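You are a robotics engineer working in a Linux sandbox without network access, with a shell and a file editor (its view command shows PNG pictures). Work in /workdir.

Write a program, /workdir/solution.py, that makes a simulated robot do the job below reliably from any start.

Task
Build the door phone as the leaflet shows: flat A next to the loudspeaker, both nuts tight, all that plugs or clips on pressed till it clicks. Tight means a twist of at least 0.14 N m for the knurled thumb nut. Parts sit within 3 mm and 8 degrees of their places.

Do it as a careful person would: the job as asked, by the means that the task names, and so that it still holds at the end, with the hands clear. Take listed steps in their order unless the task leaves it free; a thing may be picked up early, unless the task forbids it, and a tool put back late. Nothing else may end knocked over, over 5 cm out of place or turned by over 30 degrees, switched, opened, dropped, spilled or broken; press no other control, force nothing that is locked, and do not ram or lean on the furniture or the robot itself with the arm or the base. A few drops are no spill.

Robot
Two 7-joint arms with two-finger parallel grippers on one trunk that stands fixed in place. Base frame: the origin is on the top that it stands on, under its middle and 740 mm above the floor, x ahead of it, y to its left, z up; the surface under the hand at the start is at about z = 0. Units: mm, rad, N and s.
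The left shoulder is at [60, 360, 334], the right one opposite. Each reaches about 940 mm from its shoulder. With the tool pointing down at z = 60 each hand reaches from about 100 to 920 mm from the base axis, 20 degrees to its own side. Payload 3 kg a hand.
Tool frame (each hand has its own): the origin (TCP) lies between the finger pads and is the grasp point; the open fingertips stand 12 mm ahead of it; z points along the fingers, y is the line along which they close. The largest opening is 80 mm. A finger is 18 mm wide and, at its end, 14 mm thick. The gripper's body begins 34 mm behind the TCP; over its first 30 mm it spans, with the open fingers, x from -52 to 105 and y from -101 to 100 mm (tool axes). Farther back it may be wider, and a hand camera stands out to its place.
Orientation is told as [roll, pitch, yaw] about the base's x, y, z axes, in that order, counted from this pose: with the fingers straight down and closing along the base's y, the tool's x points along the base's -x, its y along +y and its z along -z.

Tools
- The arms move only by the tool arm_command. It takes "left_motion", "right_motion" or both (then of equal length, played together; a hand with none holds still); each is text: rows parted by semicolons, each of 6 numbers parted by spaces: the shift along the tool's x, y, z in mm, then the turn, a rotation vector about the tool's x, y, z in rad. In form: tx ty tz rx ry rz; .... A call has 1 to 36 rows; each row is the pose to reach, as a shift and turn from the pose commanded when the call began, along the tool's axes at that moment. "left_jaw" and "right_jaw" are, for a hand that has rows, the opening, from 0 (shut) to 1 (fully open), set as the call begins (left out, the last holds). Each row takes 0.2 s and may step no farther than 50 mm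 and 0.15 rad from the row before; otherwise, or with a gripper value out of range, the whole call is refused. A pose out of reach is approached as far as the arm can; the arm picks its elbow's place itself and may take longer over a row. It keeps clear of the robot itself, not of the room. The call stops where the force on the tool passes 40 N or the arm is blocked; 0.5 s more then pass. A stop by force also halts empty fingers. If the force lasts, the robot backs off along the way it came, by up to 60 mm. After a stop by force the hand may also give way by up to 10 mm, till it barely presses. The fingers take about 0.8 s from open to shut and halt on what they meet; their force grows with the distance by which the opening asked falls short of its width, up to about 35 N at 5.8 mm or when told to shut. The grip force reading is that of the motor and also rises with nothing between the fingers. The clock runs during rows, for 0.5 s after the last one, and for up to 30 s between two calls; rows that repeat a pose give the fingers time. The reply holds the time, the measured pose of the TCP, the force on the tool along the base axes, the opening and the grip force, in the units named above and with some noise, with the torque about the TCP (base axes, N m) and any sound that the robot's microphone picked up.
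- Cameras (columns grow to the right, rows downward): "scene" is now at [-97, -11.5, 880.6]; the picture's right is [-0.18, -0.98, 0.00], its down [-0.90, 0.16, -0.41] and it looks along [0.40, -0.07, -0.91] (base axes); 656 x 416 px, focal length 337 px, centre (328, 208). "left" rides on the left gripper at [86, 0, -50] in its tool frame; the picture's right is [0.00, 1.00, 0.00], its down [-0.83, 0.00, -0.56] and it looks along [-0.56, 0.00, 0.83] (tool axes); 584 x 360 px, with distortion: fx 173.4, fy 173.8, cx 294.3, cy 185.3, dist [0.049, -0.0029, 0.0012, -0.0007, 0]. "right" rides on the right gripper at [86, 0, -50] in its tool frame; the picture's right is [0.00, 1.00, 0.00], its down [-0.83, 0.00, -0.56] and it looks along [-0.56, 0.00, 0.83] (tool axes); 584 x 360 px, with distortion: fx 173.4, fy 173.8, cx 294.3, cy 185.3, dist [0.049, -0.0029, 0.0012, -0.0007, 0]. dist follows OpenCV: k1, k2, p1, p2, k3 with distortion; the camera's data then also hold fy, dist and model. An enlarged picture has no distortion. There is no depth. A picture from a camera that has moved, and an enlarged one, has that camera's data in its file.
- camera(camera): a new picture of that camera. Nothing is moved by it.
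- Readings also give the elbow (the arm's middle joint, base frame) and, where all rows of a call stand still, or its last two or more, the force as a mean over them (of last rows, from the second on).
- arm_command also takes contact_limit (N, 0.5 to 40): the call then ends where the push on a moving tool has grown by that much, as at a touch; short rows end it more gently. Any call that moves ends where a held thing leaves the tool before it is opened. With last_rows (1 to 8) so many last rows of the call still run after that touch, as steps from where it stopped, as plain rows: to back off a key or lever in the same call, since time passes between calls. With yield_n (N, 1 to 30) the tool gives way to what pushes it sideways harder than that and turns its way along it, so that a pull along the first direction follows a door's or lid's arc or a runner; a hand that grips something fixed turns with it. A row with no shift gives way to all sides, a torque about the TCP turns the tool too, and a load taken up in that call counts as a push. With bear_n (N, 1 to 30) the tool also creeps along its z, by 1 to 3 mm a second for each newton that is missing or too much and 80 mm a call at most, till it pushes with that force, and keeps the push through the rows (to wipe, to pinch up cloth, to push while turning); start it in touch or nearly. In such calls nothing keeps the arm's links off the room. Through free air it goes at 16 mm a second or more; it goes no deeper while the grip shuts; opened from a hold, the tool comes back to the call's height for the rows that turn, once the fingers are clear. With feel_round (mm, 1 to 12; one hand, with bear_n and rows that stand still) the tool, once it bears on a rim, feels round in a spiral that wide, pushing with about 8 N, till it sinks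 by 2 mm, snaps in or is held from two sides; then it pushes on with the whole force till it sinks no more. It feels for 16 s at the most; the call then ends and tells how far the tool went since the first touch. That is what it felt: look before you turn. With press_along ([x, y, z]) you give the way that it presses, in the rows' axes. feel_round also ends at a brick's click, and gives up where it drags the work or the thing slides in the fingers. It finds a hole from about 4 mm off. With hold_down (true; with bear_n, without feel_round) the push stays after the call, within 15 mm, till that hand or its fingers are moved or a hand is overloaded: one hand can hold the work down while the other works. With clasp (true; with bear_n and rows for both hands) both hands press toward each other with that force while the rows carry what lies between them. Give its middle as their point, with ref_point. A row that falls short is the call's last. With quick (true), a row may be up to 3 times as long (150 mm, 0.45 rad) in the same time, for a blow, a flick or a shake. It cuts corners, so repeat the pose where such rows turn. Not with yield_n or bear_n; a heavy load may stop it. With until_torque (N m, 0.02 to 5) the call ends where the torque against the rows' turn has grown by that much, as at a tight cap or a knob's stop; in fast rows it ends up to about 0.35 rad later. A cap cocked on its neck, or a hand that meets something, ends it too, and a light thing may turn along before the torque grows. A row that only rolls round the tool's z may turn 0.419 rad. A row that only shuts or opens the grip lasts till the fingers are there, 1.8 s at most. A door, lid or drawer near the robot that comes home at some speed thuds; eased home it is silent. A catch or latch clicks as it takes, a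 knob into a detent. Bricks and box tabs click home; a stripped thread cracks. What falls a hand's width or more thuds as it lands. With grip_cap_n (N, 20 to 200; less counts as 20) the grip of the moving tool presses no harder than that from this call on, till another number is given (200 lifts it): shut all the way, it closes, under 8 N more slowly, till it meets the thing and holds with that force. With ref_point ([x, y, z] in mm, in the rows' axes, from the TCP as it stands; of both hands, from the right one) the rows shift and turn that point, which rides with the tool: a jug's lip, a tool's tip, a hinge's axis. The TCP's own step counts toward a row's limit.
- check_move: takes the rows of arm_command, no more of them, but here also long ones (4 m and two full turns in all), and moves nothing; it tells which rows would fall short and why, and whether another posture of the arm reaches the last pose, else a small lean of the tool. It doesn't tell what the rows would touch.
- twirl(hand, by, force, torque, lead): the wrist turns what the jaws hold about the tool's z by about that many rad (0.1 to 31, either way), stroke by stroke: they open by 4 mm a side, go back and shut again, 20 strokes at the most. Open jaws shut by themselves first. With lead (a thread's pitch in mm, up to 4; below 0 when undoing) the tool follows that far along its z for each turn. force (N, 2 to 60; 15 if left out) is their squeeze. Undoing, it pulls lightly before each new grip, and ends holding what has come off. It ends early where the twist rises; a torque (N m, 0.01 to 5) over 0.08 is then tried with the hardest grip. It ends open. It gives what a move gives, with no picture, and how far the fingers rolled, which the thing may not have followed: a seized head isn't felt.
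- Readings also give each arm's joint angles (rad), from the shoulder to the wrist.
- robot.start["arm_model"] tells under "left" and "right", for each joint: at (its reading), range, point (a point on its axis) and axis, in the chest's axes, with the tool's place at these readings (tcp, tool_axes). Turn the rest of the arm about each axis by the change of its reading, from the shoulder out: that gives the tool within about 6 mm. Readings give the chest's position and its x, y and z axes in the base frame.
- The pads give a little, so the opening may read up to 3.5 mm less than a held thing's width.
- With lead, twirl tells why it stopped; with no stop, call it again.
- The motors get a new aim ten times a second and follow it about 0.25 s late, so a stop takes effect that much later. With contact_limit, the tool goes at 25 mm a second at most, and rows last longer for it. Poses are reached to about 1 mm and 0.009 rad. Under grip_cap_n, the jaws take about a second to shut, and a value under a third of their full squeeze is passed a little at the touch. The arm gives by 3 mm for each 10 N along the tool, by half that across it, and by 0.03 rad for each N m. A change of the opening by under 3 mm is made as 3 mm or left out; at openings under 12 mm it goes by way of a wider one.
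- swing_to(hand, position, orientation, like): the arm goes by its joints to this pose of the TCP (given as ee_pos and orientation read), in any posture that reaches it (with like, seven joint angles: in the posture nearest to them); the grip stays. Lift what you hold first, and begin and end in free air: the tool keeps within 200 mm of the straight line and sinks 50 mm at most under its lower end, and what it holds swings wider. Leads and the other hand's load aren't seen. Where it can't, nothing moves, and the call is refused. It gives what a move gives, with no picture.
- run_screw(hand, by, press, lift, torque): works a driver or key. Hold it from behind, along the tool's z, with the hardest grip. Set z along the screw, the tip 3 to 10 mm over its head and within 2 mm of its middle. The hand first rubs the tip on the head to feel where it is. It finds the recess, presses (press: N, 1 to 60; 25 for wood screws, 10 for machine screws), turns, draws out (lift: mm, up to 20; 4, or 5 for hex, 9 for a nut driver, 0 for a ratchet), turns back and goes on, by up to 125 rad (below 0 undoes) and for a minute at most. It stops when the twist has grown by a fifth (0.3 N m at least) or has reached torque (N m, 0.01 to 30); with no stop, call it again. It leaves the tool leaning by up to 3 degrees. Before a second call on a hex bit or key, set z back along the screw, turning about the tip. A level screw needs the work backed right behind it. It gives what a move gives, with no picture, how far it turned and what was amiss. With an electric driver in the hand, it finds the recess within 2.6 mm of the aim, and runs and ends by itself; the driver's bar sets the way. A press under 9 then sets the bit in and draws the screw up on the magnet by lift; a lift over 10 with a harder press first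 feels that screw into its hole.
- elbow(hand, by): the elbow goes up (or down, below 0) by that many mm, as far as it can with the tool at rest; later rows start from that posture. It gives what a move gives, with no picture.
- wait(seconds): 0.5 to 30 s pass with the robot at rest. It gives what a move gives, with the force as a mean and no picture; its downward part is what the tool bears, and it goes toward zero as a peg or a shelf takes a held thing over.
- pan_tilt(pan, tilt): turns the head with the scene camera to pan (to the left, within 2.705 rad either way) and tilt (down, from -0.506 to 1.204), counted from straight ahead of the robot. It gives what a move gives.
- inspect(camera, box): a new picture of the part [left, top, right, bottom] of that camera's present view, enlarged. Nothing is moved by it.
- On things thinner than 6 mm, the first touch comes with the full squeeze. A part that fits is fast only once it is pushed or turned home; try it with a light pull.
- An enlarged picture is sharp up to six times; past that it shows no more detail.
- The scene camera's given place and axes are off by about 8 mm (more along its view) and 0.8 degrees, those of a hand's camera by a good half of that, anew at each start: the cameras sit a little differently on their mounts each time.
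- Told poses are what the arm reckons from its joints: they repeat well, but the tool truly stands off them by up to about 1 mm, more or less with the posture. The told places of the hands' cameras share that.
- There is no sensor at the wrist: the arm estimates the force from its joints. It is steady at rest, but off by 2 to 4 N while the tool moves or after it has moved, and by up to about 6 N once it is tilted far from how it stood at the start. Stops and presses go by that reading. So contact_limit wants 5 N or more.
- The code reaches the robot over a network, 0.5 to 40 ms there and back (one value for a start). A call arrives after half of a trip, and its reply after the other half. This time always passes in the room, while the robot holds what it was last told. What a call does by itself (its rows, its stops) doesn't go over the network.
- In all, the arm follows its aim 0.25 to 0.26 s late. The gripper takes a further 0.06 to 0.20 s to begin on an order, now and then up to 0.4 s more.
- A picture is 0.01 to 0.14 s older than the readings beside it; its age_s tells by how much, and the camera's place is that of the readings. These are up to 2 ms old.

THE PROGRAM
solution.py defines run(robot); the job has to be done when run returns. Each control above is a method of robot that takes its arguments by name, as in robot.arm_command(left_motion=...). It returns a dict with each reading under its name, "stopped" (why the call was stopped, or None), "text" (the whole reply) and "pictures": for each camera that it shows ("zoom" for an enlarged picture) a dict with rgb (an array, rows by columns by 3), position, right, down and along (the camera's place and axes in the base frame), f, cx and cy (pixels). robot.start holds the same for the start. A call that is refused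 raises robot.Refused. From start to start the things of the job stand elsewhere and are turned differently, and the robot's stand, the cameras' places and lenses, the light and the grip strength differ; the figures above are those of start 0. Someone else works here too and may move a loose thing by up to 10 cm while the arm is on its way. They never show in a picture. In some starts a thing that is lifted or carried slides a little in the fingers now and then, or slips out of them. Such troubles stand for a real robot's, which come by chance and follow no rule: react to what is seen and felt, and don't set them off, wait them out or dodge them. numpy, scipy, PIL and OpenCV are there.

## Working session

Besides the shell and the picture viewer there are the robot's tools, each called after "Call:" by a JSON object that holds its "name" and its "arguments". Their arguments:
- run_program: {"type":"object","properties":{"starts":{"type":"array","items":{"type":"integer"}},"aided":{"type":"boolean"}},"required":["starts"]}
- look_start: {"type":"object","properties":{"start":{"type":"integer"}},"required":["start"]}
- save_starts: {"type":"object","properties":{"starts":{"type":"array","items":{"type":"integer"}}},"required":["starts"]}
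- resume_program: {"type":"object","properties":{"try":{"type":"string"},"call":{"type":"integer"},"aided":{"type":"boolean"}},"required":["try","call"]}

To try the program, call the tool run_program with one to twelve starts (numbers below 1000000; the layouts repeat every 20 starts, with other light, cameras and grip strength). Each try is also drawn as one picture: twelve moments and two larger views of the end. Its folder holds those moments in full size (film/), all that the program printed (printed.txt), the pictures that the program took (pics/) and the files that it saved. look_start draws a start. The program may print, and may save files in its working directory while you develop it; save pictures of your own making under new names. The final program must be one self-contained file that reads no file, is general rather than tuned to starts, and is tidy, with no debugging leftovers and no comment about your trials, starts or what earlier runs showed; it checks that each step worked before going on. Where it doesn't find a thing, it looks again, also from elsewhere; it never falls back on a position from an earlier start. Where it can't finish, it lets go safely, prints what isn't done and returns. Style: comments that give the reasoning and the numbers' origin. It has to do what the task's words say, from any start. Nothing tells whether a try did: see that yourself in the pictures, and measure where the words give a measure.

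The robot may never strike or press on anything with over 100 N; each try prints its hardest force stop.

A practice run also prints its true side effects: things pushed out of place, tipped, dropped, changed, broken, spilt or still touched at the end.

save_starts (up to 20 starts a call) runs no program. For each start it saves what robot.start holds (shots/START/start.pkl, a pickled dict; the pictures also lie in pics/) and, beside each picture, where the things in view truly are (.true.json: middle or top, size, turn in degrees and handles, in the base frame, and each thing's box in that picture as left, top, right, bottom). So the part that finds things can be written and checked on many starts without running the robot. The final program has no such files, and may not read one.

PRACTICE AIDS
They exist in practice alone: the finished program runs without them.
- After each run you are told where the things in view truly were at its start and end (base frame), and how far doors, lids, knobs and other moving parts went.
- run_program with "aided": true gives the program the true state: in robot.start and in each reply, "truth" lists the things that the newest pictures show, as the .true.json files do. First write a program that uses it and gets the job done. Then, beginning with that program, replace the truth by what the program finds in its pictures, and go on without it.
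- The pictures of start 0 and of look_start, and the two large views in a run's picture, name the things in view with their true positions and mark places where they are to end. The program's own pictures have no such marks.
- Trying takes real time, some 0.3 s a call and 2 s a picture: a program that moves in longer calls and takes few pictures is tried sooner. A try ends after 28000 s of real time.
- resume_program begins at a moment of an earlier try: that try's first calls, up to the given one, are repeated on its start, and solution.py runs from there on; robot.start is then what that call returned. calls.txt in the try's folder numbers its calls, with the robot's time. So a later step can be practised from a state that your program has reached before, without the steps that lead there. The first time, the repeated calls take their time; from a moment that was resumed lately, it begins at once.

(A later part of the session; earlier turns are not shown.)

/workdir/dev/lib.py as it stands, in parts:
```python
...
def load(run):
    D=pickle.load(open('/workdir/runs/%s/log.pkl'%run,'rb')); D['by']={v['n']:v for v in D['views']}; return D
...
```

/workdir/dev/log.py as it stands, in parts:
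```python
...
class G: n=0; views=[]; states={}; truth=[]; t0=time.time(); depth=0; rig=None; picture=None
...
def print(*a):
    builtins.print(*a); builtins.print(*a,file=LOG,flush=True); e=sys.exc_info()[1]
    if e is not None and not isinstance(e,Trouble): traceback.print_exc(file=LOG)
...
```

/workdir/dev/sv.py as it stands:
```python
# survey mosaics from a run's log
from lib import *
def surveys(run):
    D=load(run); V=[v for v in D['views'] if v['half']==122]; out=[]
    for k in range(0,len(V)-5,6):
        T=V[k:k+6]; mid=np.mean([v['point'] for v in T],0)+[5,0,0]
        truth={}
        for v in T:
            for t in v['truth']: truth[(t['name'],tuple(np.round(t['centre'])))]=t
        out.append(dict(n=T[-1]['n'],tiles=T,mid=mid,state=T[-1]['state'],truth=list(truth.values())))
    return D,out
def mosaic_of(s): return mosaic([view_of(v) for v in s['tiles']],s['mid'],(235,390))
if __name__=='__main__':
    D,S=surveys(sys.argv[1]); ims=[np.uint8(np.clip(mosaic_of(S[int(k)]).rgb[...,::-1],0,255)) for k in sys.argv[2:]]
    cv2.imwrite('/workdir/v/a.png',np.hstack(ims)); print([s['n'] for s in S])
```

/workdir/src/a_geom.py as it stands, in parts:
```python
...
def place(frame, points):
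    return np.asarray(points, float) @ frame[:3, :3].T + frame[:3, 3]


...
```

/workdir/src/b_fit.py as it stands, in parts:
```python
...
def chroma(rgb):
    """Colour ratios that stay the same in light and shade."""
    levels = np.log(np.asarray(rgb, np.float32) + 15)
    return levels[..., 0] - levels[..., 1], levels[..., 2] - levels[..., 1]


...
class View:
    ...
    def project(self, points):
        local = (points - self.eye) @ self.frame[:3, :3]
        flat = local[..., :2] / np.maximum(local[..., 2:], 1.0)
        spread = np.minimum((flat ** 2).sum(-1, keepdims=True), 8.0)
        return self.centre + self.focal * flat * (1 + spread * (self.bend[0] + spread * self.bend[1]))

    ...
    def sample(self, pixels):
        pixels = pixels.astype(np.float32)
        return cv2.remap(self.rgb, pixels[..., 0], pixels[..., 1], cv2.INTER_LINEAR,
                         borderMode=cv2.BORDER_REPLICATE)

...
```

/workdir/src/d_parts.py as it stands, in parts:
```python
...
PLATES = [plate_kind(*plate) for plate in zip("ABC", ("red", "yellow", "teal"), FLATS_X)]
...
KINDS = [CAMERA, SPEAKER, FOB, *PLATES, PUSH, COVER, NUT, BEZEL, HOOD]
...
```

Call:
{"name": "run_program", "arguments": {"starts": [44,51,52,53,56,54,55,57,58,59,66,69], "aided": true}}

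```text
start 44: the program ran to its end; ended at 76 s after 56 calls; force stops 0; side effects: none; picture: runs/035_start44/film.png
truly, at the start (base frame, mm): round loudspeaker middle [395.0, 110.0, 17.0], turned -96.0 degrees; red name plate middle [336.0, -355.0, 22.0], turned 174.0 degrees; yellow name plate middle [423.0, -475.0, 13.0], turned -79.0 degrees; teal name plate middle [491.0, -241.0, 22.0], turned 68.0 degrees; door phone cover middle [475.0, -70.0, 24.0], turned -90.0 degrees; camera module middle [340.0, 217.0, 24.0], turned -18.0 degrees; fob reader middle [257.0, 51.0, 19.0], turned -89.0 degrees; steel bell push middle [404.0, -245.0, 15.0], turned 123.0 degrees; steel bell push middle [314.0, -424.0, 15.0], turned 40.0 degrees; steel bell push middle [433.0, -419.0, 15.0], turned -166.0 degrees; knurled thumb nut middle [414.0, -185.0, 17.0], turned -149.0 degrees; knurled thumb nut middle [418.0, -314.0, 17.0], turned -115.0 degrees; lens bezel middle [292.0, -474.0, 6.0], turned -146.0 degrees; rain hood middle [439.0, 208.0, 35.0], turned -144.0 degrees; door phone leaflet middle [633.0, -57.0, 133.0], turned -90.0 degrees; green job board middle [390.0, -70.0, 9.0], turned -90.0 degrees
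truly, at the end (base frame, mm): round loudspeaker middle [395.0, 110.0, 17.0], turned -96.0 degrees; red name plate middle [336.0, -355.0, 22.0], turned 174.0 degrees; yellow name plate middle [423.0, -475.0, 13.0], turned -79.0 degrees; teal name plate middle [491.0, -241.0, 22.0], turned 68.0 degrees; door phone cover middle [475.0, -70.0, 24.0], turned -90.0 degrees; camera module middle [340.0, 217.0, 24.0], turned -18.0 degrees; fob reader middle [257.0, 51.0, 19.0], turned -89.0 degrees; steel bell push middle [404.0, -245.0, 15.0], turned 123.0 degrees; steel bell push middle [314.0, -424.0, 15.0], turned 40.0 degrees; steel bell push middle [433.0, -419.0, 15.0], turned -166.0 degrees; knurled thumb nut middle [414.0, -185.0, 17.0], turned -149.0 degrees; knurled thumb nut middle [418.0, -314.0, 17.0], turned -115.0 degrees; lens bezel middle [292.0, -474.0, 6.0], turned -146.0 degrees; rain hood middle [439.0, 208.0, 35.0], turned -144.0 degrees; door phone leaflet middle [633.0, -57.0, 133.0], turned -90.0 degrees; green job board middle [390.0, -70.0, 9.0], turned -90.0 degrees
Stopped: limit.
The hands aren't clear: the right arm finds no way to [ 400. -420.  420.].
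Not built in: camera module, loudspeaker, fob reader, name plate A, name plate B, name plate C, bell push, bell push, bell push, cover, thumb nut, thumb nut, lens bezel, rain hood.

start 51: the program ran to its end; ended at 76 s after 56 calls; force stops 0; side effects: none; picture: runs/035_start51/film.png
truly, at the start (base frame, mm): round loudspeaker middle [361.0, 276.0, 17.0], turned -60.0 degrees; red name plate middle [385.0, -265.0, 22.0], turned -117.0 degrees; yellow name plate middle [361.0, -319.0, 13.0], turned 79.0 degrees; teal name plate middle [352.0, -138.0, 22.0], turned -91.0 degrees; door phone cover middle [475.0, 80.0, 24.0], turned -90.0 degrees; camera module middle [357.0, 335.0, 24.0], turned 25.0 degrees; fob reader middle [241.0, 234.0, 11.0], turned 14.0 degrees; steel bell push middle [406.0, 41.0, 16.0], turned 174.0 degrees; steel bell push middle [339.0, -222.0, 16.0], turned 124.0 degrees; steel bell push middle [437.0, -223.0, 16.0], turned 155.0 degrees; knurled thumb nut middle [430.0, -84.0, 17.0], turned -12.0 degrees; knurled thumb nut middle [425.0, -176.0, 17.0], turned 26.0 degrees; lens bezel middle [258.0, -302.0, 6.0], turned 4.0 degrees; rain hood middle [456.0, 332.0, 35.0], turned -27.0 degrees; door phone leaflet middle [638.0, 62.0, 133.0], turned -89.0 degrees; green job board middle [390.0, 80.0, 9.0], turned -90.0 degrees
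truly, at the end (base frame, mm): round loudspeaker middle [361.0, 276.0, 17.0], turned -60.0 degrees; red name plate middle [385.0, -265.0, 22.0], turned -117.0 degrees; yellow name plate middle [361.0, -319.0, 13.0], turned 79.0 degrees; teal name plate middle [352.0, -138.0, 22.0], turned -91.0 degrees; door phone cover middle [475.0, 80.0, 24.0], turned -90.0 degrees; camera module middle [357.0, 335.0, 24.0], turned 25.0 degrees; fob reader middle [241.0, 234.0, 11.0], turned 14.0 degrees; steel bell push middle [406.0, 41.0, 16.0], turned 174.0 degrees; steel bell push middle [339.0, -222.0, 16.0], turned 124.0 degrees; steel bell push middle [437.0, -223.0, 16.0], turned 155.0 degrees; knurled thumb nut middle [430.0, -84.0, 17.0], turned -12.0 degrees; knurled thumb nut middle [425.0, -176.0, 17.0], turned 26.0 degrees; lens bezel middle [258.0, -302.0, 6.0], turned 4.0 degrees; rain hood middle [456.0, 332.0, 35.0], turned -27.0 degrees; door phone leaflet middle [638.0, 62.0, 133.0], turned -89.0 degrees; green job board middle [390.0, 80.0, 9.0], turned -90.0 degrees
Stopped: limit.
The hands aren't clear: the right arm finds no way to [ 400. -420.  420.].
Not built in: camera module, loudspeaker, fob reader, name plate A, name plate B, name plate C, bell push, bell push, bell push, cover, thumb nut, thumb nut, lens bezel, rain hood.

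start 52: the program ran to its end; ended at 75 s after 57 calls; force stops 0; side effects: none; picture: runs/035_start52/film.png
truly, at the start (base frame, mm): round loudspeaker middle [375.0, 261.0, 17.0], turned -153.0 degrees; red name plate middle [406.0, -329.0, 13.0], turned -125.0 degrees; yellow name plate middle [398.0, -187.0, 22.0], turned 139.0 degrees; teal name plate middle [305.0, -110.0, 23.0], turned -90.0 degrees; door phone cover middle [475.0, 80.0, 24.0], turned -90.0 degrees; camera module middle [242.0, 201.0, 19.0], turned 52.0 degrees; fob reader middle [212.0, 296.0, 10.0], turned 180.0 degrees; steel bell push middle [415.0, 22.0, 15.0], turned 56.0 degrees; steel bell push middle [435.0, -234.0, 15.0], turned -145.0 degrees; steel bell push middle [284.0, -60.0, 15.0], turned 124.0 degrees; knurled thumb nut middle [402.0, -116.0, 17.0], turned -8.0 degrees; knurled thumb nut middle [435.0, -180.0, 17.0], turned -90.0 degrees; lens bezel middle [428.0, -286.0, 12.0], turned -21.0 degrees; rain hood middle [465.0, 327.0, 35.0], turned -93.0 degrees; door phone leaflet middle [638.0, 61.0, 133.0], turned -90.0 degrees; orange t-shirt middle [461.0, 569.0, 46.0], its own corners (two of the hem, then the upper outer ends) [[505.0, 668.0, 2.0], [485.0, 635.0, 1.0], [421.0, 665.0, 30.0], [436.0, 666.0, 4.0]], the middle of its top edge [439.0, 510.0, 78.0], 12% lying open
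truly, at the end (base frame, mm): round loudspeaker middle [375.0, 261.0, 17.0], turned -153.0 degrees; red name plate middle [406.0, -329.0, 13.0], turned -125.0 degrees; yellow name plate middle [398.0, -187.0, 22.0], turned 139.0 degrees; teal name plate middle [305.0, -110.0, 23.0], turned -90.0 degrees; door phone cover middle [475.0, 80.0, 24.0], turned -90.0 degrees; camera module middle [242.0, 201.0, 19.0], turned 52.0 degrees; fob reader middle [212.0, 296.0, 10.0], turned 180.0 degrees; steel bell push middle [415.0, 22.0, 15.0], turned 56.0 degrees; steel bell push middle [435.0, -234.0, 15.0], turned -145.0 degrees; steel bell push middle [284.0, -60.0, 15.0], turned 124.0 degrees; knurled thumb nut middle [402.0, -116.0, 17.0], turned -8.0 degrees; knurled thumb nut middle [435.0, -180.0, 17.0], turned -90.0 degrees; lens bezel middle [428.0, -286.0, 12.0], turned -21.0 degrees; rain hood middle [465.0, 327.0, 35.0], turned -93.0 degrees; door phone leaflet middle [638.0, 61.0, 133.0], turned -90.0 degrees; green job board middle [390.0, 80.0, 9.0], turned -90.0 degrees
Stopped: limit.
The hands aren't clear: the right arm finds no way to [ 400. -420.  420.].
Not built in: camera module, loudspeaker, fob reader, name plate A, name plate B, name plate C, bell push, bell push, bell push, cover, thumb nut, thumb nut, lens bezel, rain hood.

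start 53: the program ran to its end; ended at 75 s after 56 calls; force stops 0; side effects: none; picture: runs/035_start53/film.png
truly, at the start (base frame, mm): round loudspeaker middle [281.0, 231.0, 17.0], turned -95.0 degrees; red name plate middle [293.0, -355.0, 7.0], turned 10.0 degrees; yellow name plate middle [319.0, -194.0, 22.0], turned -47.0 degrees; teal name plate middle [440.0, -152.0, 22.0], turned -159.0 degrees; door phone cover middle [420.0, 64.0, 24.0], turned -92.0 degrees; camera module middle [194.0, 256.0, 19.0], turned -143.0 degrees; fob reader middle [270.0, 345.0, 20.0], turned -90.0 degrees; steel bell push middle [399.0, -133.0, 15.0], turned 66.0 degrees; steel bell push middle [351.0, -252.0, 16.0], turned 166.0 degrees; knurled thumb nut middle [357.0, -130.0, 17.0], turned -13.0 degrees; knurled thumb nut middle [386.0, -221.0, 17.0], turned -168.0 degrees; lens bezel middle [360.0, -385.0, 6.0], turned -106.0 degrees; rain hood middle [357.0, 350.0, 35.0], turned 151.0 degrees; door phone leaflet middle [583.0, 30.0, 133.0], turned -90.0 degrees; green job board middle [340.0, 30.0, 9.0], turned -90.0 degrees; door phone chassis middle [290.0, 30.0, 30.0], turned -90.0 degrees
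truly, at the end (base frame, mm): round loudspeaker middle [281.0, 231.0, 17.0], turned -95.0 degrees; red name plate middle [293.0, -355.0, 7.0], turned 10.0 degrees; yellow name plate middle [319.0, -194.0, 22.0], turned -47.0 degrees; teal name plate middle [440.0, -152.0, 22.0], turned -159.0 degrees; door phone cover middle [420.0, 64.0, 24.0], turned -92.0 degrees; camera module middle [194.0, 256.0, 19.0], turned -143.0 degrees; fob reader middle [270.0, 345.0, 20.0], turned -90.0 degrees; steel bell push middle [399.0, -133.0, 15.0], turned 66.0 degrees; steel bell push middle [284.0, -298.0, 15.0], turned 103.0 degrees; steel bell push middle [351.0, -252.0, 16.0], turned 166.0 degrees; knurled thumb nut middle [357.0, -130.0, 17.0], turned -13.0 degrees; knurled thumb nut middle [386.0, -221.0, 17.0], turned -168.0 degrees; lens bezel middle [360.0, -385.0, 6.0], turned -106.0 degrees; rain hood middle [357.0, 350.0, 35.0], turned 151.0 degrees; door phone leaflet middle [583.0, 30.0, 133.0], turned -90.0 degrees; green job board middle [340.0, 30.0, 9.0], turned -90.0 degrees
Stopped: limit.
The hands aren't clear: the right arm finds no way to [ 400. -420.  420.].
Not built in: camera module, loudspeaker, fob reader, name plate A, name plate B, name plate C, bell push, bell push, bell push, cover, thumb nut, thumb nut, lens bezel, rain hood.

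start 56: the program ran to its end; ended at 81 s after 59 calls; force stops 0; side effects: none; picture: runs/035_start56/film.png
truly, at the start (base frame, mm): round loudspeaker middle [299.0, 61.0, 17.0], turned -171.0 degrees; red name plate middle [292.0, -364.0, 22.0], turned -92.0 degrees; yellow name plate middle [250.0, -498.0, 7.0], turned 31.0 degrees; teal name plate middle [408.0, -338.0, 22.0], turned -151.0 degrees; door phone cover middle [375.0, -120.0, 24.0], turned -90.0 degrees; camera module middle [159.0, -100.0, 24.0], turned -129.0 degrees; fob reader middle [255.0, 211.0, 19.0], turned -156.0 degrees; steel bell push middle [306.0, -292.0, 15.0], turned -168.0 degrees; steel bell push middle [195.0, -539.0, 7.0], turned -13.0 degrees; steel bell push middle [257.0, -443.0, 15.0], turned -129.0 degrees; knurled thumb nut middle [335.0, -320.0, 17.0], turned -90.0 degrees; knurled thumb nut middle [335.0, -380.0, 17.0], turned -90.0 degrees; lens bezel middle [340.0, -515.0, 6.0], turned -138.0 degrees; rain hood middle [285.0, 136.0, 35.0], turned -94.0 degrees; door phone leaflet middle [533.0, -120.0, 133.0], turned -90.0 degrees; green job board middle [290.0, -120.0, 9.0], turned -90.0 degrees
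truly, at the end (base frame, mm): round loudspeaker middle [299.0, 61.0, 17.0], turned -171.0 degrees; red name plate middle [292.0, -364.0, 22.0], turned -92.0 degrees; yellow name plate middle [250.0, -498.0, 7.0], turned 31.0 degrees; teal name plate middle [408.0, -338.0, 22.0], turned -151.0 degrees; door phone cover middle [375.0, -120.0, 24.0], turned -90.0 degrees; camera module middle [159.0, -100.0, 24.0], turned -129.0 degrees; fob reader middle [255.0, 211.0, 19.0], turned -156.0 degrees; steel bell push middle [306.0, -292.0, 15.0], turned -168.0 degrees; steel bell push middle [195.0, -539.0, 7.0], turned -13.0 degrees; steel bell push middle [257.0, -443.0, 15.0], turned -129.0 degrees; knurled thumb nut middle [335.0, -320.0, 17.0], turned -90.0 degrees; knurled thumb nut middle [335.0, -380.0, 17.0], turned -90.0 degrees; lens bezel middle [340.0, -515.0, 6.0], turned -138.0 degrees; rain hood middle [285.0, 136.0, 35.0], turned -94.0 degrees; door phone leaflet middle [533.0, -120.0, 133.0], turned -90.0 degrees; green job board middle [290.0, -120.0, 9.0], turned -90.0 degrees
Stopped: limit.
The hands aren't clear: the right arm finds no way to [ 400. -420.  420.].
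Not built in: camera module, loudspeaker, fob reader, name plate A, name plate B, name plate C, bell push, bell push, bell push, cover, thumb nut, thumb nut, lens bezel, rain hood.

start 54: the program ran to its end; ended at 79 s after 57 calls; force stops 0; side effects: none; picture: runs/035_start54/film.png
truly, at the start (base frame, mm): round loudspeaker middle [320.0, 220.0, 17.0], turned -90.0 degrees; red name plate middle [375.0, -248.0, 22.0], turned -26.0 degrees; yellow name plate middle [289.0, -369.0, 13.0], turned 85.0 degrees; teal name plate middle [341.0, -148.0, 22.0], turned 12.0 degrees; door phone cover middle [475.0, 30.0, 24.0], turned -90.0 degrees; camera module middle [322.0, 377.0, 24.0], turned -148.0 degrees; fob reader middle [212.0, 227.0, 10.0], turned 77.0 degrees; steel bell push middle [401.0, -143.0, 16.0], turned -76.0 degrees; steel bell push middle [336.0, -225.0, 16.0], turned 128.0 degrees; steel bell push middle [341.0, -367.0, 7.0], turned 135.0 degrees; knurled thumb nut middle [461.0, -188.0, 17.0], turned 92.0 degrees; knurled thumb nut middle [435.0, -230.0, 17.0], turned -90.0 degrees; lens bezel middle [449.0, -373.0, 6.0], turned 151.0 degrees; rain hood middle [398.0, 264.0, 35.0], turned 119.0 degrees; door phone leaflet middle [637.0, 9.0, 133.0], turned -91.0 degrees; green job board middle [390.0, 30.0, 9.0], turned -90.0 degrees
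truly, at the end (base frame, mm): round loudspeaker middle [320.0, 220.0, 17.0], turned -90.0 degrees; red name plate middle [375.0, -248.0, 22.0], turned -26.0 degrees; yellow name plate middle [289.0, -369.0, 13.0], turned 85.0 degrees; teal name plate middle [341.0, -148.0, 22.0], turned 12.0 degrees; door phone cover middle [475.0, 30.0, 24.0], turned -90.0 degrees; camera module middle [322.0, 377.0, 24.0], turned -148.0 degrees; fob reader middle [212.0, 227.0, 10.0], turned 77.0 degrees; steel bell push middle [401.0, -143.0, 16.0], turned -76.0 degrees; steel bell push middle [336.0, -225.0, 16.0], turned 128.0 degrees; steel bell push middle [341.0, -367.0, 7.0], turned 135.0 degrees; knurled thumb nut middle [461.0, -188.0, 17.0], turned 92.0 degrees; knurled thumb nut middle [435.0, -230.0, 17.0], turned -90.0 degrees; lens bezel middle [449.0, -373.0, 6.0], turned 151.0 degrees; rain hood middle [398.0, 264.0, 35.0], turned 119.0 degrees; door phone leaflet middle [637.0, 9.0, 133.0], turned -91.0 degrees; green job board middle [390.0, 30.0, 9.0], turned -90.0 degrees
Stopped: limit.
The hands aren't clear: the right arm finds no way to [ 400. -420.  420.].
Not built in: camera module, loudspeaker, fob reader, name plate A, name plate B, name plate C, bell push, bell push, bell push, cover, thumb nut, thumb nut, lens bezel, rain hood.

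start 55: the program ran to its end; ended at 75 s after 55 calls; force stops 0; side effects: none; picture: runs/035_start55/film.png
truly, at the start (base frame, mm): round loudspeaker middle [270.0, 220.0, 17.0], turned -90.0 degrees; red name plate middle [387.0, -358.0, 13.0], turned 78.0 degrees; yellow name plate middle [322.0, -325.0, 22.0], turned 132.0 degrees; teal name plate middle [255.0, -160.0, 23.0], turned -90.0 degrees; door phone cover middle [425.0, 30.0, 24.0], turned -90.0 degrees; camera module middle [184.0, 175.0, 15.0], turned 9.0 degrees; fob reader middle [299.0, 350.0, 19.0], turned -3.0 degrees; knurled thumb nut middle [356.0, -135.0, 17.0], turned 57.0 degrees; knurled thumb nut middle [377.0, -213.0, 17.0], turned -25.0 degrees; lens bezel middle [390.0, -318.0, 15.0], turned 37.0 degrees; rain hood middle [428.0, 313.0, 35.0], turned -6.0 degrees; door phone leaflet middle [586.0, 31.0, 133.0], turned -90.0 degrees; orange t-shirt middle [411.0, 519.0, 46.0], its own corners (two of the hem, then the upper outer ends) [[455.0, 618.0, 2.0], [435.0, 585.0, 1.0], [371.0, 615.0, 30.0], [386.0, 616.0, 4.0]], the middle of its top edge [389.0, 460.0, 78.0], 12% lying open; green job board middle [340.0, 30.0, 9.0], turned -90.0 degrees; door phone chassis middle [290.0, 30.0, 30.0], turned -90.0 degrees
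truly, at the end (base frame, mm): round loudspeaker middle [270.0, 220.0, 17.0], turned -90.0 degrees; red name plate middle [387.0, -358.0, 13.0], turned 78.0 degrees; yellow name plate middle [322.0, -325.0, 22.0], turned 132.0 degrees; teal name plate middle [255.0, -160.0, 23.0], turned -90.0 degrees; door phone cover middle [425.0, 30.0, 24.0], turned -90.0 degrees; camera module middle [184.0, 175.0, 15.0], turned 9.0 degrees; fob reader middle [299.0, 350.0, 19.0], turned -3.0 degrees; steel bell push middle [343.0, 73.0, 16.0], turned 2.0 degrees; steel bell push middle [309.0, -197.0, 16.0], turned 60.0 degrees; steel bell push middle [278.0, -200.0, 15.0], turned 27.0 degrees; knurled thumb nut middle [356.0, -135.0, 17.0], turned 57.0 degrees; knurled thumb nut middle [377.0, -213.0, 17.0], turned -25.0 degrees; lens bezel middle [390.0, -318.0, 15.0], turned 37.0 degrees; rain hood middle [428.0, 313.0, 35.0], turned -6.0 degrees; door phone leaflet middle [586.0, 31.0, 133.0], turned -90.0 degrees; green job board middle [340.0, 30.0, 9.0], turned -90.0 degrees
Stopped: limit.
The hands aren't clear: the right arm finds no way to [ 400. -420.  420.].
Not built in: camera module, loudspeaker, fob reader, name plate A, name plate B, name plate C, bell push, bell push, bell push, cover, thumb nut, thumb nut, lens bezel, rain hood.

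start 57: the program ran to its end; ended at 77 s after 58 calls; force stops 0; side effects: none; picture: runs/035_start57/film.png
truly, at the start (base frame, mm): round loudspeaker middle [329.0, 285.0, 17.0], turned 100.0 degrees; red name plate middle [302.0, -255.0, 22.0], turned 58.0 degrees; yellow name plate middle [289.0, -189.0, 22.0], turned -40.0 degrees; teal name plate middle [372.0, -133.0, 22.0], turned 174.0 degrees; door phone cover middle [450.0, 80.0, 24.0], turned -91.0 degrees; camera module middle [221.0, 177.0, 15.0], turned -125.0 degrees; fob reader middle [238.0, 278.0, 13.0], turned -148.0 degrees; steel bell push middle [502.0, 4.0, 15.0], turned -122.0 degrees; steel bell push middle [366.0, -291.0, 6.0], turned -89.0 degrees; steel bell push middle [400.0, -193.0, 15.0], turned 141.0 degrees; knurled thumb nut middle [446.0, -109.0, 17.0], turned -56.0 degrees; knurled thumb nut middle [435.0, -180.0, 17.0], turned -90.0 degrees; lens bezel middle [250.0, -342.0, 6.0], turned -11.0 degrees; rain hood middle [505.0, 353.0, 35.0], turned -78.0 degrees; door phone leaflet middle [633.0, 80.0, 133.0], turned -90.0 degrees; orange t-shirt middle [461.0, 569.0, 46.0], its own corners (two of the hem, then the upper outer ends) [[505.0, 668.0, 2.0], [485.0, 635.0, 1.0], [421.0, 665.0, 30.0], [436.0, 666.0, 4.0]], the middle of its top edge [439.0, 510.0, 78.0], 12% lying open
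truly, at the end (base frame, mm): round loudspeaker middle [329.0, 285.0, 17.0], turned 100.0 degrees; red name plate middle [302.0, -255.0, 22.0], turned 58.0 degrees; yellow name plate middle [289.0, -189.0, 22.0], turned -40.0 degrees; teal name plate middle [372.0, -133.0, 22.0], turned 174.0 degrees; door phone cover middle [450.0, 80.0, 24.0], turned -91.0 degrees; camera module middle [221.0, 177.0, 15.0], turned -125.0 degrees; fob reader middle [238.0, 278.0, 13.0], turned -148.0 degrees; steel bell push middle [502.0, 4.0, 15.0], turned -122.0 degrees; steel bell push middle [366.0, -291.0, 6.0], turned -89.0 degrees; steel bell push middle [400.0, -193.0, 15.0], turned 141.0 degrees; knurled thumb nut middle [446.0, -109.0, 17.0], turned -56.0 degrees; knurled thumb nut middle [435.0, -180.0, 17.0], turned -90.0 degrees; lens bezel middle [250.0, -342.0, 6.0], turned -11.0 degrees; rain hood middle [505.0, 353.0, 35.0], turned -78.0 degrees; door phone leaflet middle [633.0, 80.0, 133.0], turned -90.0 degrees; green job board middle [390.0, 80.0, 9.0], turned -90.0 degrees
Stopped: limit.
The hands aren't clear: the right arm finds no way to [ 400. -420.  420.].
Not built in: camera module, loudspeaker, fob reader, name plate A, name plate B, name plate C, bell push, bell push, bell push, cover, thumb nut, thumb nut, lens bezel, rain hood.

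start 58: the program ran to its end; ended at 76 s after 56 calls; force stops 0; side effects: none; picture: runs/035_start58/film.png
truly, at the start (base frame, mm): round loudspeaker middle [352.0, 231.0, 17.0], turned -171.0 degrees; red name plate middle [401.0, -247.0, 22.0], turned -15.0 degrees; yellow name plate middle [400.0, -377.0, 13.0], turned -2.0 degrees; teal name plate middle [401.0, -49.0, 22.0], turned -103.0 degrees; door phone cover middle [475.0, 30.0, 24.0], turned -90.0 degrees; camera module middle [360.0, 360.0, 24.0], turned 161.0 degrees; fob reader middle [246.0, 269.0, 15.0], turned 97.0 degrees; steel bell push middle [464.0, -140.0, 15.0], turned 163.0 degrees; knurled thumb nut middle [402.0, -146.0, 17.0], turned 157.0 degrees; knurled thumb nut middle [452.0, -221.0, 17.0], turned -1.0 degrees; lens bezel middle [440.0, -376.0, 6.0], turned -36.0 degrees; rain hood middle [436.0, 336.0, 35.0], turned 62.0 degrees; door phone leaflet middle [639.0, 44.0, 133.0], turned -90.0 degrees; green job board middle [390.0, 30.0, 9.0], turned -90.0 degrees; door phone chassis middle [340.0, 30.0, 30.0], turned -90.0 degrees
truly, at the end (base frame, mm): round loudspeaker middle [352.0, 231.0, 17.0], turned -171.0 degrees; red name plate middle [401.0, -247.0, 22.0], turned -15.0 degrees; yellow name plate middle [400.0, -377.0, 13.0], turned -2.0 degrees; teal name plate middle [401.0, -49.0, 22.0], turned -103.0 degrees; door phone cover middle [475.0, 30.0, 24.0], turned -90.0 degrees; camera module middle [360.0, 360.0, 24.0], turned 161.0 degrees; fob reader middle [246.0, 269.0, 15.0], turned 97.0 degrees; steel bell push middle [464.0, -140.0, 15.0], turned 163.0 degrees; steel bell push middle [367.0, -314.0, 15.0], turned -154.0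 degrees; steel bell push middle [337.0, -364.0, 7.0], turned -30.0 degrees; knurled thumb nut middle [402.0, -146.0, 17.0], turned 157.0 degrees; knurled thumb nut middle [452.0, -221.0, 17.0], turned -1.0 degrees; lens bezel middle [440.0, -376.0, 6.0], turned -36.0 degrees; rain hood middle [436.0, 336.0, 35.0], turned 62.0 degrees; door phone leaflet middle [639.0, 44.0, 133.0], turned -90.0 degrees; green job board middle [390.0, 30.0, 9.0], turned -90.0 degrees
Stopped: limit.
The hands aren't clear: the right arm finds no way to [ 400. -420.  420.].
Not built in: camera module, loudspeaker, fob reader, name plate A, name plate B, name plate C, bell push, bell push, bell push, cover, thumb nut, thumb nut, lens bezel, rain hood.

start 59: the program ran to its end; ended at 77 s after 58 calls; force stops 0; side effects: none; picture: runs/035_start59/film.png
truly, at the start (base frame, mm): round loudspeaker middle [320.0, 270.0, 17.0], turned -90.0 degrees; red name plate middle [276.0, -221.0, 22.0], turned 148.0 degrees; yellow name plate middle [397.0, -171.0, 22.0], turned -5.0 degrees; teal name plate middle [411.0, -86.0, 22.0], turned 163.0 degrees; door phone cover middle [475.0, 80.0, 24.0], turned -90.0 degrees; camera module middle [216.0, 113.0, 15.0], turned 178.0 degrees; fob reader middle [267.0, 274.0, 19.0], turned -22.0 degrees; steel bell push middle [411.0, 109.0, 16.0], turned 11.0 degrees; steel bell push middle [332.0, -252.0, 16.0], turned 111.0 degrees; steel bell push middle [411.0, -318.0, 7.0], turned -47.0 degrees; knurled thumb nut middle [401.0, -30.0, 17.0], turned 121.0 degrees; knurled thumb nut middle [435.0, -180.0, 17.0], turned -90.0 degrees; lens bezel middle [400.0, -223.0, 15.0], turned -2.0 degrees; rain hood middle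 [390.0, 381.0, 35.0], turned 156.0 degrees; door phone leaflet middle [633.0, 80.0, 133.0], turned -90.0 degrees; orange t-shirt middle [461.0, 569.0, 46.0], its own corners (two of the hem, then the upper outer ends) [[505.0, 668.0, 2.0], [485.0, 635.0, 1.0], [421.0, 665.0, 30.0], [436.0, 666.0, 4.0]], the middle of its top edge [439.0, 510.0, 78.0], 12% lying open
truly, at the end (base frame, mm): round loudspeaker middle [320.0, 270.0, 17.0], turned -90.0 degrees; red name plate middle [276.0, -221.0, 22.0], turned 148.0 degrees; yellow name plate middle [397.0, -171.0, 22.0], turned -5.0 degrees; teal name plate middle [411.0, -86.0, 22.0], turned 163.0 degrees; door phone cover middle [475.0, 80.0, 24.0], turned -90.0 degrees; camera module middle [216.0, 113.0, 15.0], turned 178.0 degrees; fob reader middle [267.0, 274.0, 19.0], turned -22.0 degrees; steel bell push middle [411.0, 109.0, 16.0], turned 11.0 degrees; steel bell push middle [332.0, -252.0, 16.0], turned 111.0 degrees; steel bell push middle [411.0, -318.0, 7.0], turned -47.0 degrees; knurled thumb nut middle [401.0, -30.0, 17.0], turned 121.0 degrees; knurled thumb nut middle [435.0, -180.0, 17.0], turned -90.0 degrees; lens bezel middle [400.0, -223.0, 15.0], turned -2.0 degrees; rain hood middle [390.0, 381.0, 35.0], turned 156.0 degrees; door phone leaflet middle [633.0, 80.0, 133.0], turned -90.0 degrees; green job board middle [390.0, 80.0, 9.0], turned -90.0 degrees
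Stopped: limit.
The hands aren't clear: the right arm finds no way to [ 400. -420.  420.].
Not built in: camera module, loudspeaker, fob reader, name plate A, name plate B, name plate C, bell push, bell push, bell push, cover, thumb nut, thumb nut, lens bezel, rain hood.

start 66: the program ran to its end; ended at 77 s after 58 calls; force stops 0; side effects: none; picture: runs/035_start66/film.png
truly, at the start (base frame, mm): round loudspeaker middle [312.0, 256.0, 17.0], turned -173.0 degrees; red name plate middle [408.0, -333.0, 13.0], turned 90.0 degrees; yellow name plate middle [423.0, -298.0, 13.0], turned 160.0 degrees; teal name plate middle [412.0, -44.0, 22.0], turned -94.0 degrees; door phone cover middle [475.0, 80.0, 24.0], turned -90.0 degrees; camera module middle [239.0, 341.0, 17.0], turned -82.0 degrees; fob reader middle [212.0, 181.0, 10.0], turned -153.0 degrees; knurled thumb nut middle [464.0, -100.0, 17.0], turned 145.0 degrees; knurled thumb nut middle [449.0, -173.0, 17.0], turned -147.0 degrees; lens bezel middle [333.0, -241.0, 15.0], turned -13.0 degrees; rain hood middle [438.0, 386.0, 35.0], turned -157.0 degrees; door phone leaflet middle [633.0, 80.0, 133.0], turned -90.0 degrees; green job board middle [390.0, 80.0, 9.0], turned -90.0 degrees; door phone chassis middle [340.0, 80.0, 30.0], turned -90.0 degrees; orange t-shirt middle [461.0, 569.0, 46.0], its own corners (two of the hem, then the upper outer ends) [[505.0, 668.0, 2.0], [485.0, 635.0, 1.0], [421.0, 665.0, 30.0], [436.0, 666.0, 4.0]], the middle of its top edge [439.0, 510.0, 78.0], 12% lying open
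truly, at the end (base frame, mm): round loudspeaker middle [312.0, 256.0, 17.0], turned -173.0 degrees; red name plate middle [408.0, -333.0, 13.0], turned 90.0 degrees; yellow name plate middle [423.0, -298.0, 13.0], turned 160.0 degrees; teal name plate middle [412.0, -44.0, 22.0], turned -94.0 degrees; door phone cover middle [475.0, 80.0, 24.0], turned -90.0 degrees; camera module middle [239.0, 341.0, 17.0], turned -82.0 degrees; fob reader middle [212.0, 181.0, 10.0], turned -153.0 degrees; steel bell push middle [402.0, 142.0, 16.0], turned 133.0 degrees; steel bell push middle [277.0, -334.0, 7.0], turned 43.0 degrees; steel bell push middle [292.0, -247.0, 16.0], turned 136.0 degrees; knurled thumb nut middle [464.0, -100.0, 17.0], turned 145.0 degrees; knurled thumb nut middle [449.0, -173.0, 17.0], turned -147.0 degrees; lens bezel middle [333.0, -241.0, 15.0], turned -13.0 degrees; rain hood middle [438.0, 386.0, 35.0], turned -157.0 degrees; door phone leaflet middle [633.0, 80.0, 133.0], turned -90.0 degrees; green job board middle [390.0, 80.0, 9.0], turned -90.0 degrees
Stopped: limit.
The hands aren't clear: the right arm finds no way to [ 400. -420.  420.].
Not built in: camera module, loudspeaker, fob reader, name plate A, name plate B, name plate C, bell push, bell push, bell push, cover, thumb nut, thumb nut, lens bezel, rain hood.

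start 69: the program ran to its end; ended at 76 s after 57 calls; force stops 0; side effects: none; picture: runs/035_start69/film.png
truly, at the start (base frame, mm): round loudspeaker middle [301.0, 261.0, 17.0], turned -128.0 degrees; red name plate middle [278.0, -255.0, 22.0], turned 69.0 degrees; yellow name plate middle [423.0, -231.0, 22.0], turned -30.0 degrees; teal name plate middle [305.0, -110.0, 23.0], turned -90.0 degrees; door phone cover middle [475.0, 80.0, 24.0], turned -90.0 degrees; camera module middle [320.0, 330.0, 25.0], turned -90.0 degrees; fob reader middle [223.0, 274.0, 10.0], turned 127.0 degrees; steel bell push middle [408.0, 31.0, 16.0], turned -86.0 degrees; steel bell push middle [395.0, -147.0, 16.0], turned 177.0 degrees; steel bell push middle [393.0, -195.0, 16.0], turned 175.0 degrees; knurled thumb nut middle [402.0, -96.0, 17.0], turned 87.0 degrees; knurled thumb nut middle [348.0, -178.0, 17.0], turned 41.0 degrees; lens bezel middle [260.0, -331.0, 6.0], turned 85.0 degrees; rain hood middle [407.0, 367.0, 35.0], turned 45.0 degrees; door phone leaflet middle [633.0, 80.0, 133.0], turned -90.0 degrees; green job board middle [390.0, 80.0, 9.0], turned -90.0 degrees
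truly, at the end (base frame, mm): round loudspeaker middle [301.0, 261.0, 17.0], turned -128.0 degrees; red name plate middle [278.0, -255.0, 22.0], turned 69.0 degrees; yellow name plate middle [423.0, -231.0, 22.0], turned -30.0 degrees; teal name plate middle [305.0, -110.0, 23.0], turned -90.0 degrees; door phone cover middle [475.0, 80.0, 24.0], turned -90.0 degrees; camera module middle [320.0, 330.0, 25.0], turned -90.0 degrees; fob reader middle [223.0, 274.0, 10.0], turned 127.0 degrees; steel bell push middle [408.0, 31.0, 16.0], turned -86.0 degrees; steel bell push middle [395.0, -147.0, 16.0], turned 177.0 degrees; steel bell push middle [393.0, -195.0, 16.0], turned 175.0 degrees; knurled thumb nut middle [402.0, -96.0, 17.0], turned 87.0 degrees; knurled thumb nut middle [348.0, -178.0, 17.0], turned 41.0 degrees; lens bezel middle [260.0, -331.0, 6.0], turned 85.0 degrees; rain hood middle [407.0, 367.0, 35.0], turned 45.0 degrees; door phone leaflet middle [633.0, 80.0, 133.0], turned -90.0 degrees; green job board middle [390.0, 80.0, 9.0], turned -90.0 degrees
Stopped: limit.
The hands aren't clear: the right arm finds no way to [ 400. -420.  420.].
Not built in: camera module, loudspeaker, fob reader, name plate A, name plate B, name plate C, bell push, bell push, bell push, cover, thumb nut, thumb nut, lens bezel, rain hood.
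```

```bash
cd /workdir; cd dev && mkdir -p bench && cat > mkbench.py <<'EOF'
from sv import *
import os
for d in sorted(glob.glob('/workdir/runs/029*')+glob.glob('/workdir/runs/03[245]*')+[x for a in sys.argv[1:] for x in glob.glob('/workdir/runs/%s*'%a)]):
    run=d.split('/')[-1]; name=run.split('start')[1]
    if not os.path.exists(d+'/log.pkl') or os.path.exists(f'bench/{name}.pkl'): continue
    D,S=surveys(run); st=D['states'][min(D['states'])] if D['states'] else S[1]['state']
    T={(t['name'],tuple(np.round(t['centre']))):t for s in S[:2] for t in s['truth']}
    pickle.dump(dict(chassis=st['chassis'],leaflet=st['leaflet'],truth=list(T.values()),S=S[:2]),open(f'bench/{name}.pkl','wb'))
EOF
OPENBLAS_NUM_THREADS=1 python3 mkbench.py; cat > t3.py <<'EOF'
from sv import *
for f in sorted(glob.glob('bench/*.pkl')):
    B=pickle.load(open(f,'rb')); o=[]
    for s,side in zip(B['S'],(-1,1)):
        m=mosaic_of(s)
        g=np.array([[x*side,y,0] for x in range(20,340,8) for y in range(-70,170,8)]); G=np.median(m.sample(m.project(place(B['chassis'],g))[None])[0],0)
        g=np.array([[x*side,y,-9] for x in range(20,340,8) for y in range(-140,-100,8)]); T=np.median(m.sample(m.project(place(B['chassis'],g))[None])[0],0)
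        o.append('G%s %.2f %.2f T%s %.2f %.2f'%(G.astype(int),*chroma(G),T.astype(int),*chroma(T)))
    print(f[6:-4],len([t for t in B['truth'] if any(k.name.split()[-1] in t['name'] or 'plate' in t['name'] for k in KINDS if k not in PLATES)]),' | '.join(o))
EOF
OPENBLAS_NUM_THREADS=1 python3 t3.py
```

```text
0 14 G[65 91 79] -0.28 -0.12 T[151 153 150] -0.01 -0.02 | G[69 91 77] -0.23 -0.14 T[164 159 151] 0.03 -0.04
1 14 G[ 77 100  90] -0.22 -0.09 T[165 156 159] 0.05 0.02 | G[68 95 89] -0.28 -0.05 T[146 148 154] -0.01 0.03
2 14 G[67 92 83] -0.26 -0.08 T[158 157 159] 0.01 0.01 | G[63 87 79] -0.26 -0.08 T[158 158 160] 0.00 0.01
43 14 G[66 97 92] -0.33 -0.05 T[151 159 168] -0.05 0.05 | G[73 95 87] -0.23 -0.08 T[183 178 180] 0.02 0.01
44 14 G[ 82 104  93] -0.20 -0.10 T[183 171 172] 0.06 0.00 | G[70 92 85] -0.24 -0.07 T[145 143 145] 0.01 0.01
46 14 G[63 90 87] -0.29 -0.02 T[143 146 159] -0.02 0.07 | G[59 89 89] -0.34 0.01 T[134 143 158] -0.06 0.09
49 14 G[59 82 74] -0.28 -0.09 T[144 148 149] -0.02 0.01 | G[ 70 102  91] -0.31 -0.09 T[155 162 162] -0.04 -0.00
5 14 G[58 82 76] -0.28 -0.06 T[133 136 140] -0.02 0.03 | G[54 78 71] -0.30 -0.07 T[121 126 127] -0.04 0.01
50 14 G[62 86 84] -0.27 -0.02 T[138 140 151] -0.01 0.07 | G[69 94 91] -0.27 -0.03 T[150 152 161] -0.01 0.06
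51 14 G[53 69 60] -0.21 -0.12 T[138 131 128] 0.05 -0.02 | G[68 93 83] -0.26 -0.10 T[147 145 145] 0.01 -0.00
52 14 G[62 82 71] -0.23 -0.13 T[146 140 137] 0.04 -0.02 | G[60 83 72] -0.26 -0.12 T[128 127 125] 0.00 -0.02
53 14 G[55 71 62] -0.21 -0.12 T[132 126 121] 0.04 -0.03 | G[71 96 87] -0.26 -0.09 T[167 166 167] 0.01 0.01
54 14 G[64 87 78] -0.26 -0.09 T[149 147 147] 0.01 0.00 | G[ 73 102  94] -0.29 -0.07 T[160 163 167] -0.02 0.02
55 14 G[61 83 78] -0.25 -0.05 T[158 158 165] 0.00 0.04 | G[67 90 83] -0.25 -0.07 T[161 158 161] 0.02 0.02
56 14 G[ 78 107 103] -0.27 -0.03 T[181 182 191] -0.00 0.05 | G[75 98 92] -0.23 -0.06 T[189 183 187] 0.03 0.02
57 14 G[66 82 71] -0.18 -0.12 T[148 135 131] 0.08 -0.02 | G[71 93 87] -0.23 -0.05 T[156 150 156] 0.04 0.04
58 14 G[71 98 95] -0.28 -0.03 T[165 165 178] -0.00 0.07 | G[ 78 110 105] -0.30 -0.04 T[164 169 177] -0.03 0.04
59 14 G[56 76 72] -0.25 -0.04 T[133 134 139] -0.00 0.03 | G[62 84 81] -0.25 -0.04 T[140 139 146] 0.00 0.05
66 14 G[70 91 80] -0.22 -0.11 T[154 147 146] 0.04 -0.01 | G[ 78 107  96] -0.27 -0.09 T[161 162 163] -0.00 0.01
69 14 G[ 76 105  98] -0.27 -0.06 T[172 173 180] -0.01 0.04 | G[ 83 119 112] -0.31 -0.05 T[174 180 188] -0.03 0.04
7 14 G[ 77 101  97] -0.23 -0.04 T[169 164 172] 0.03 0.04 | G[ 76 104 101] -0.27 -0.03 T[164 163 174] 0.00 0.06
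8 14 G[ 87 116 100] -0.25 -0.13 T[201 199 191] 0.01 -0.04 | G[ 78 105  90] -0.25 -0.13 T[163 159 153] 0.02 -0.04
```

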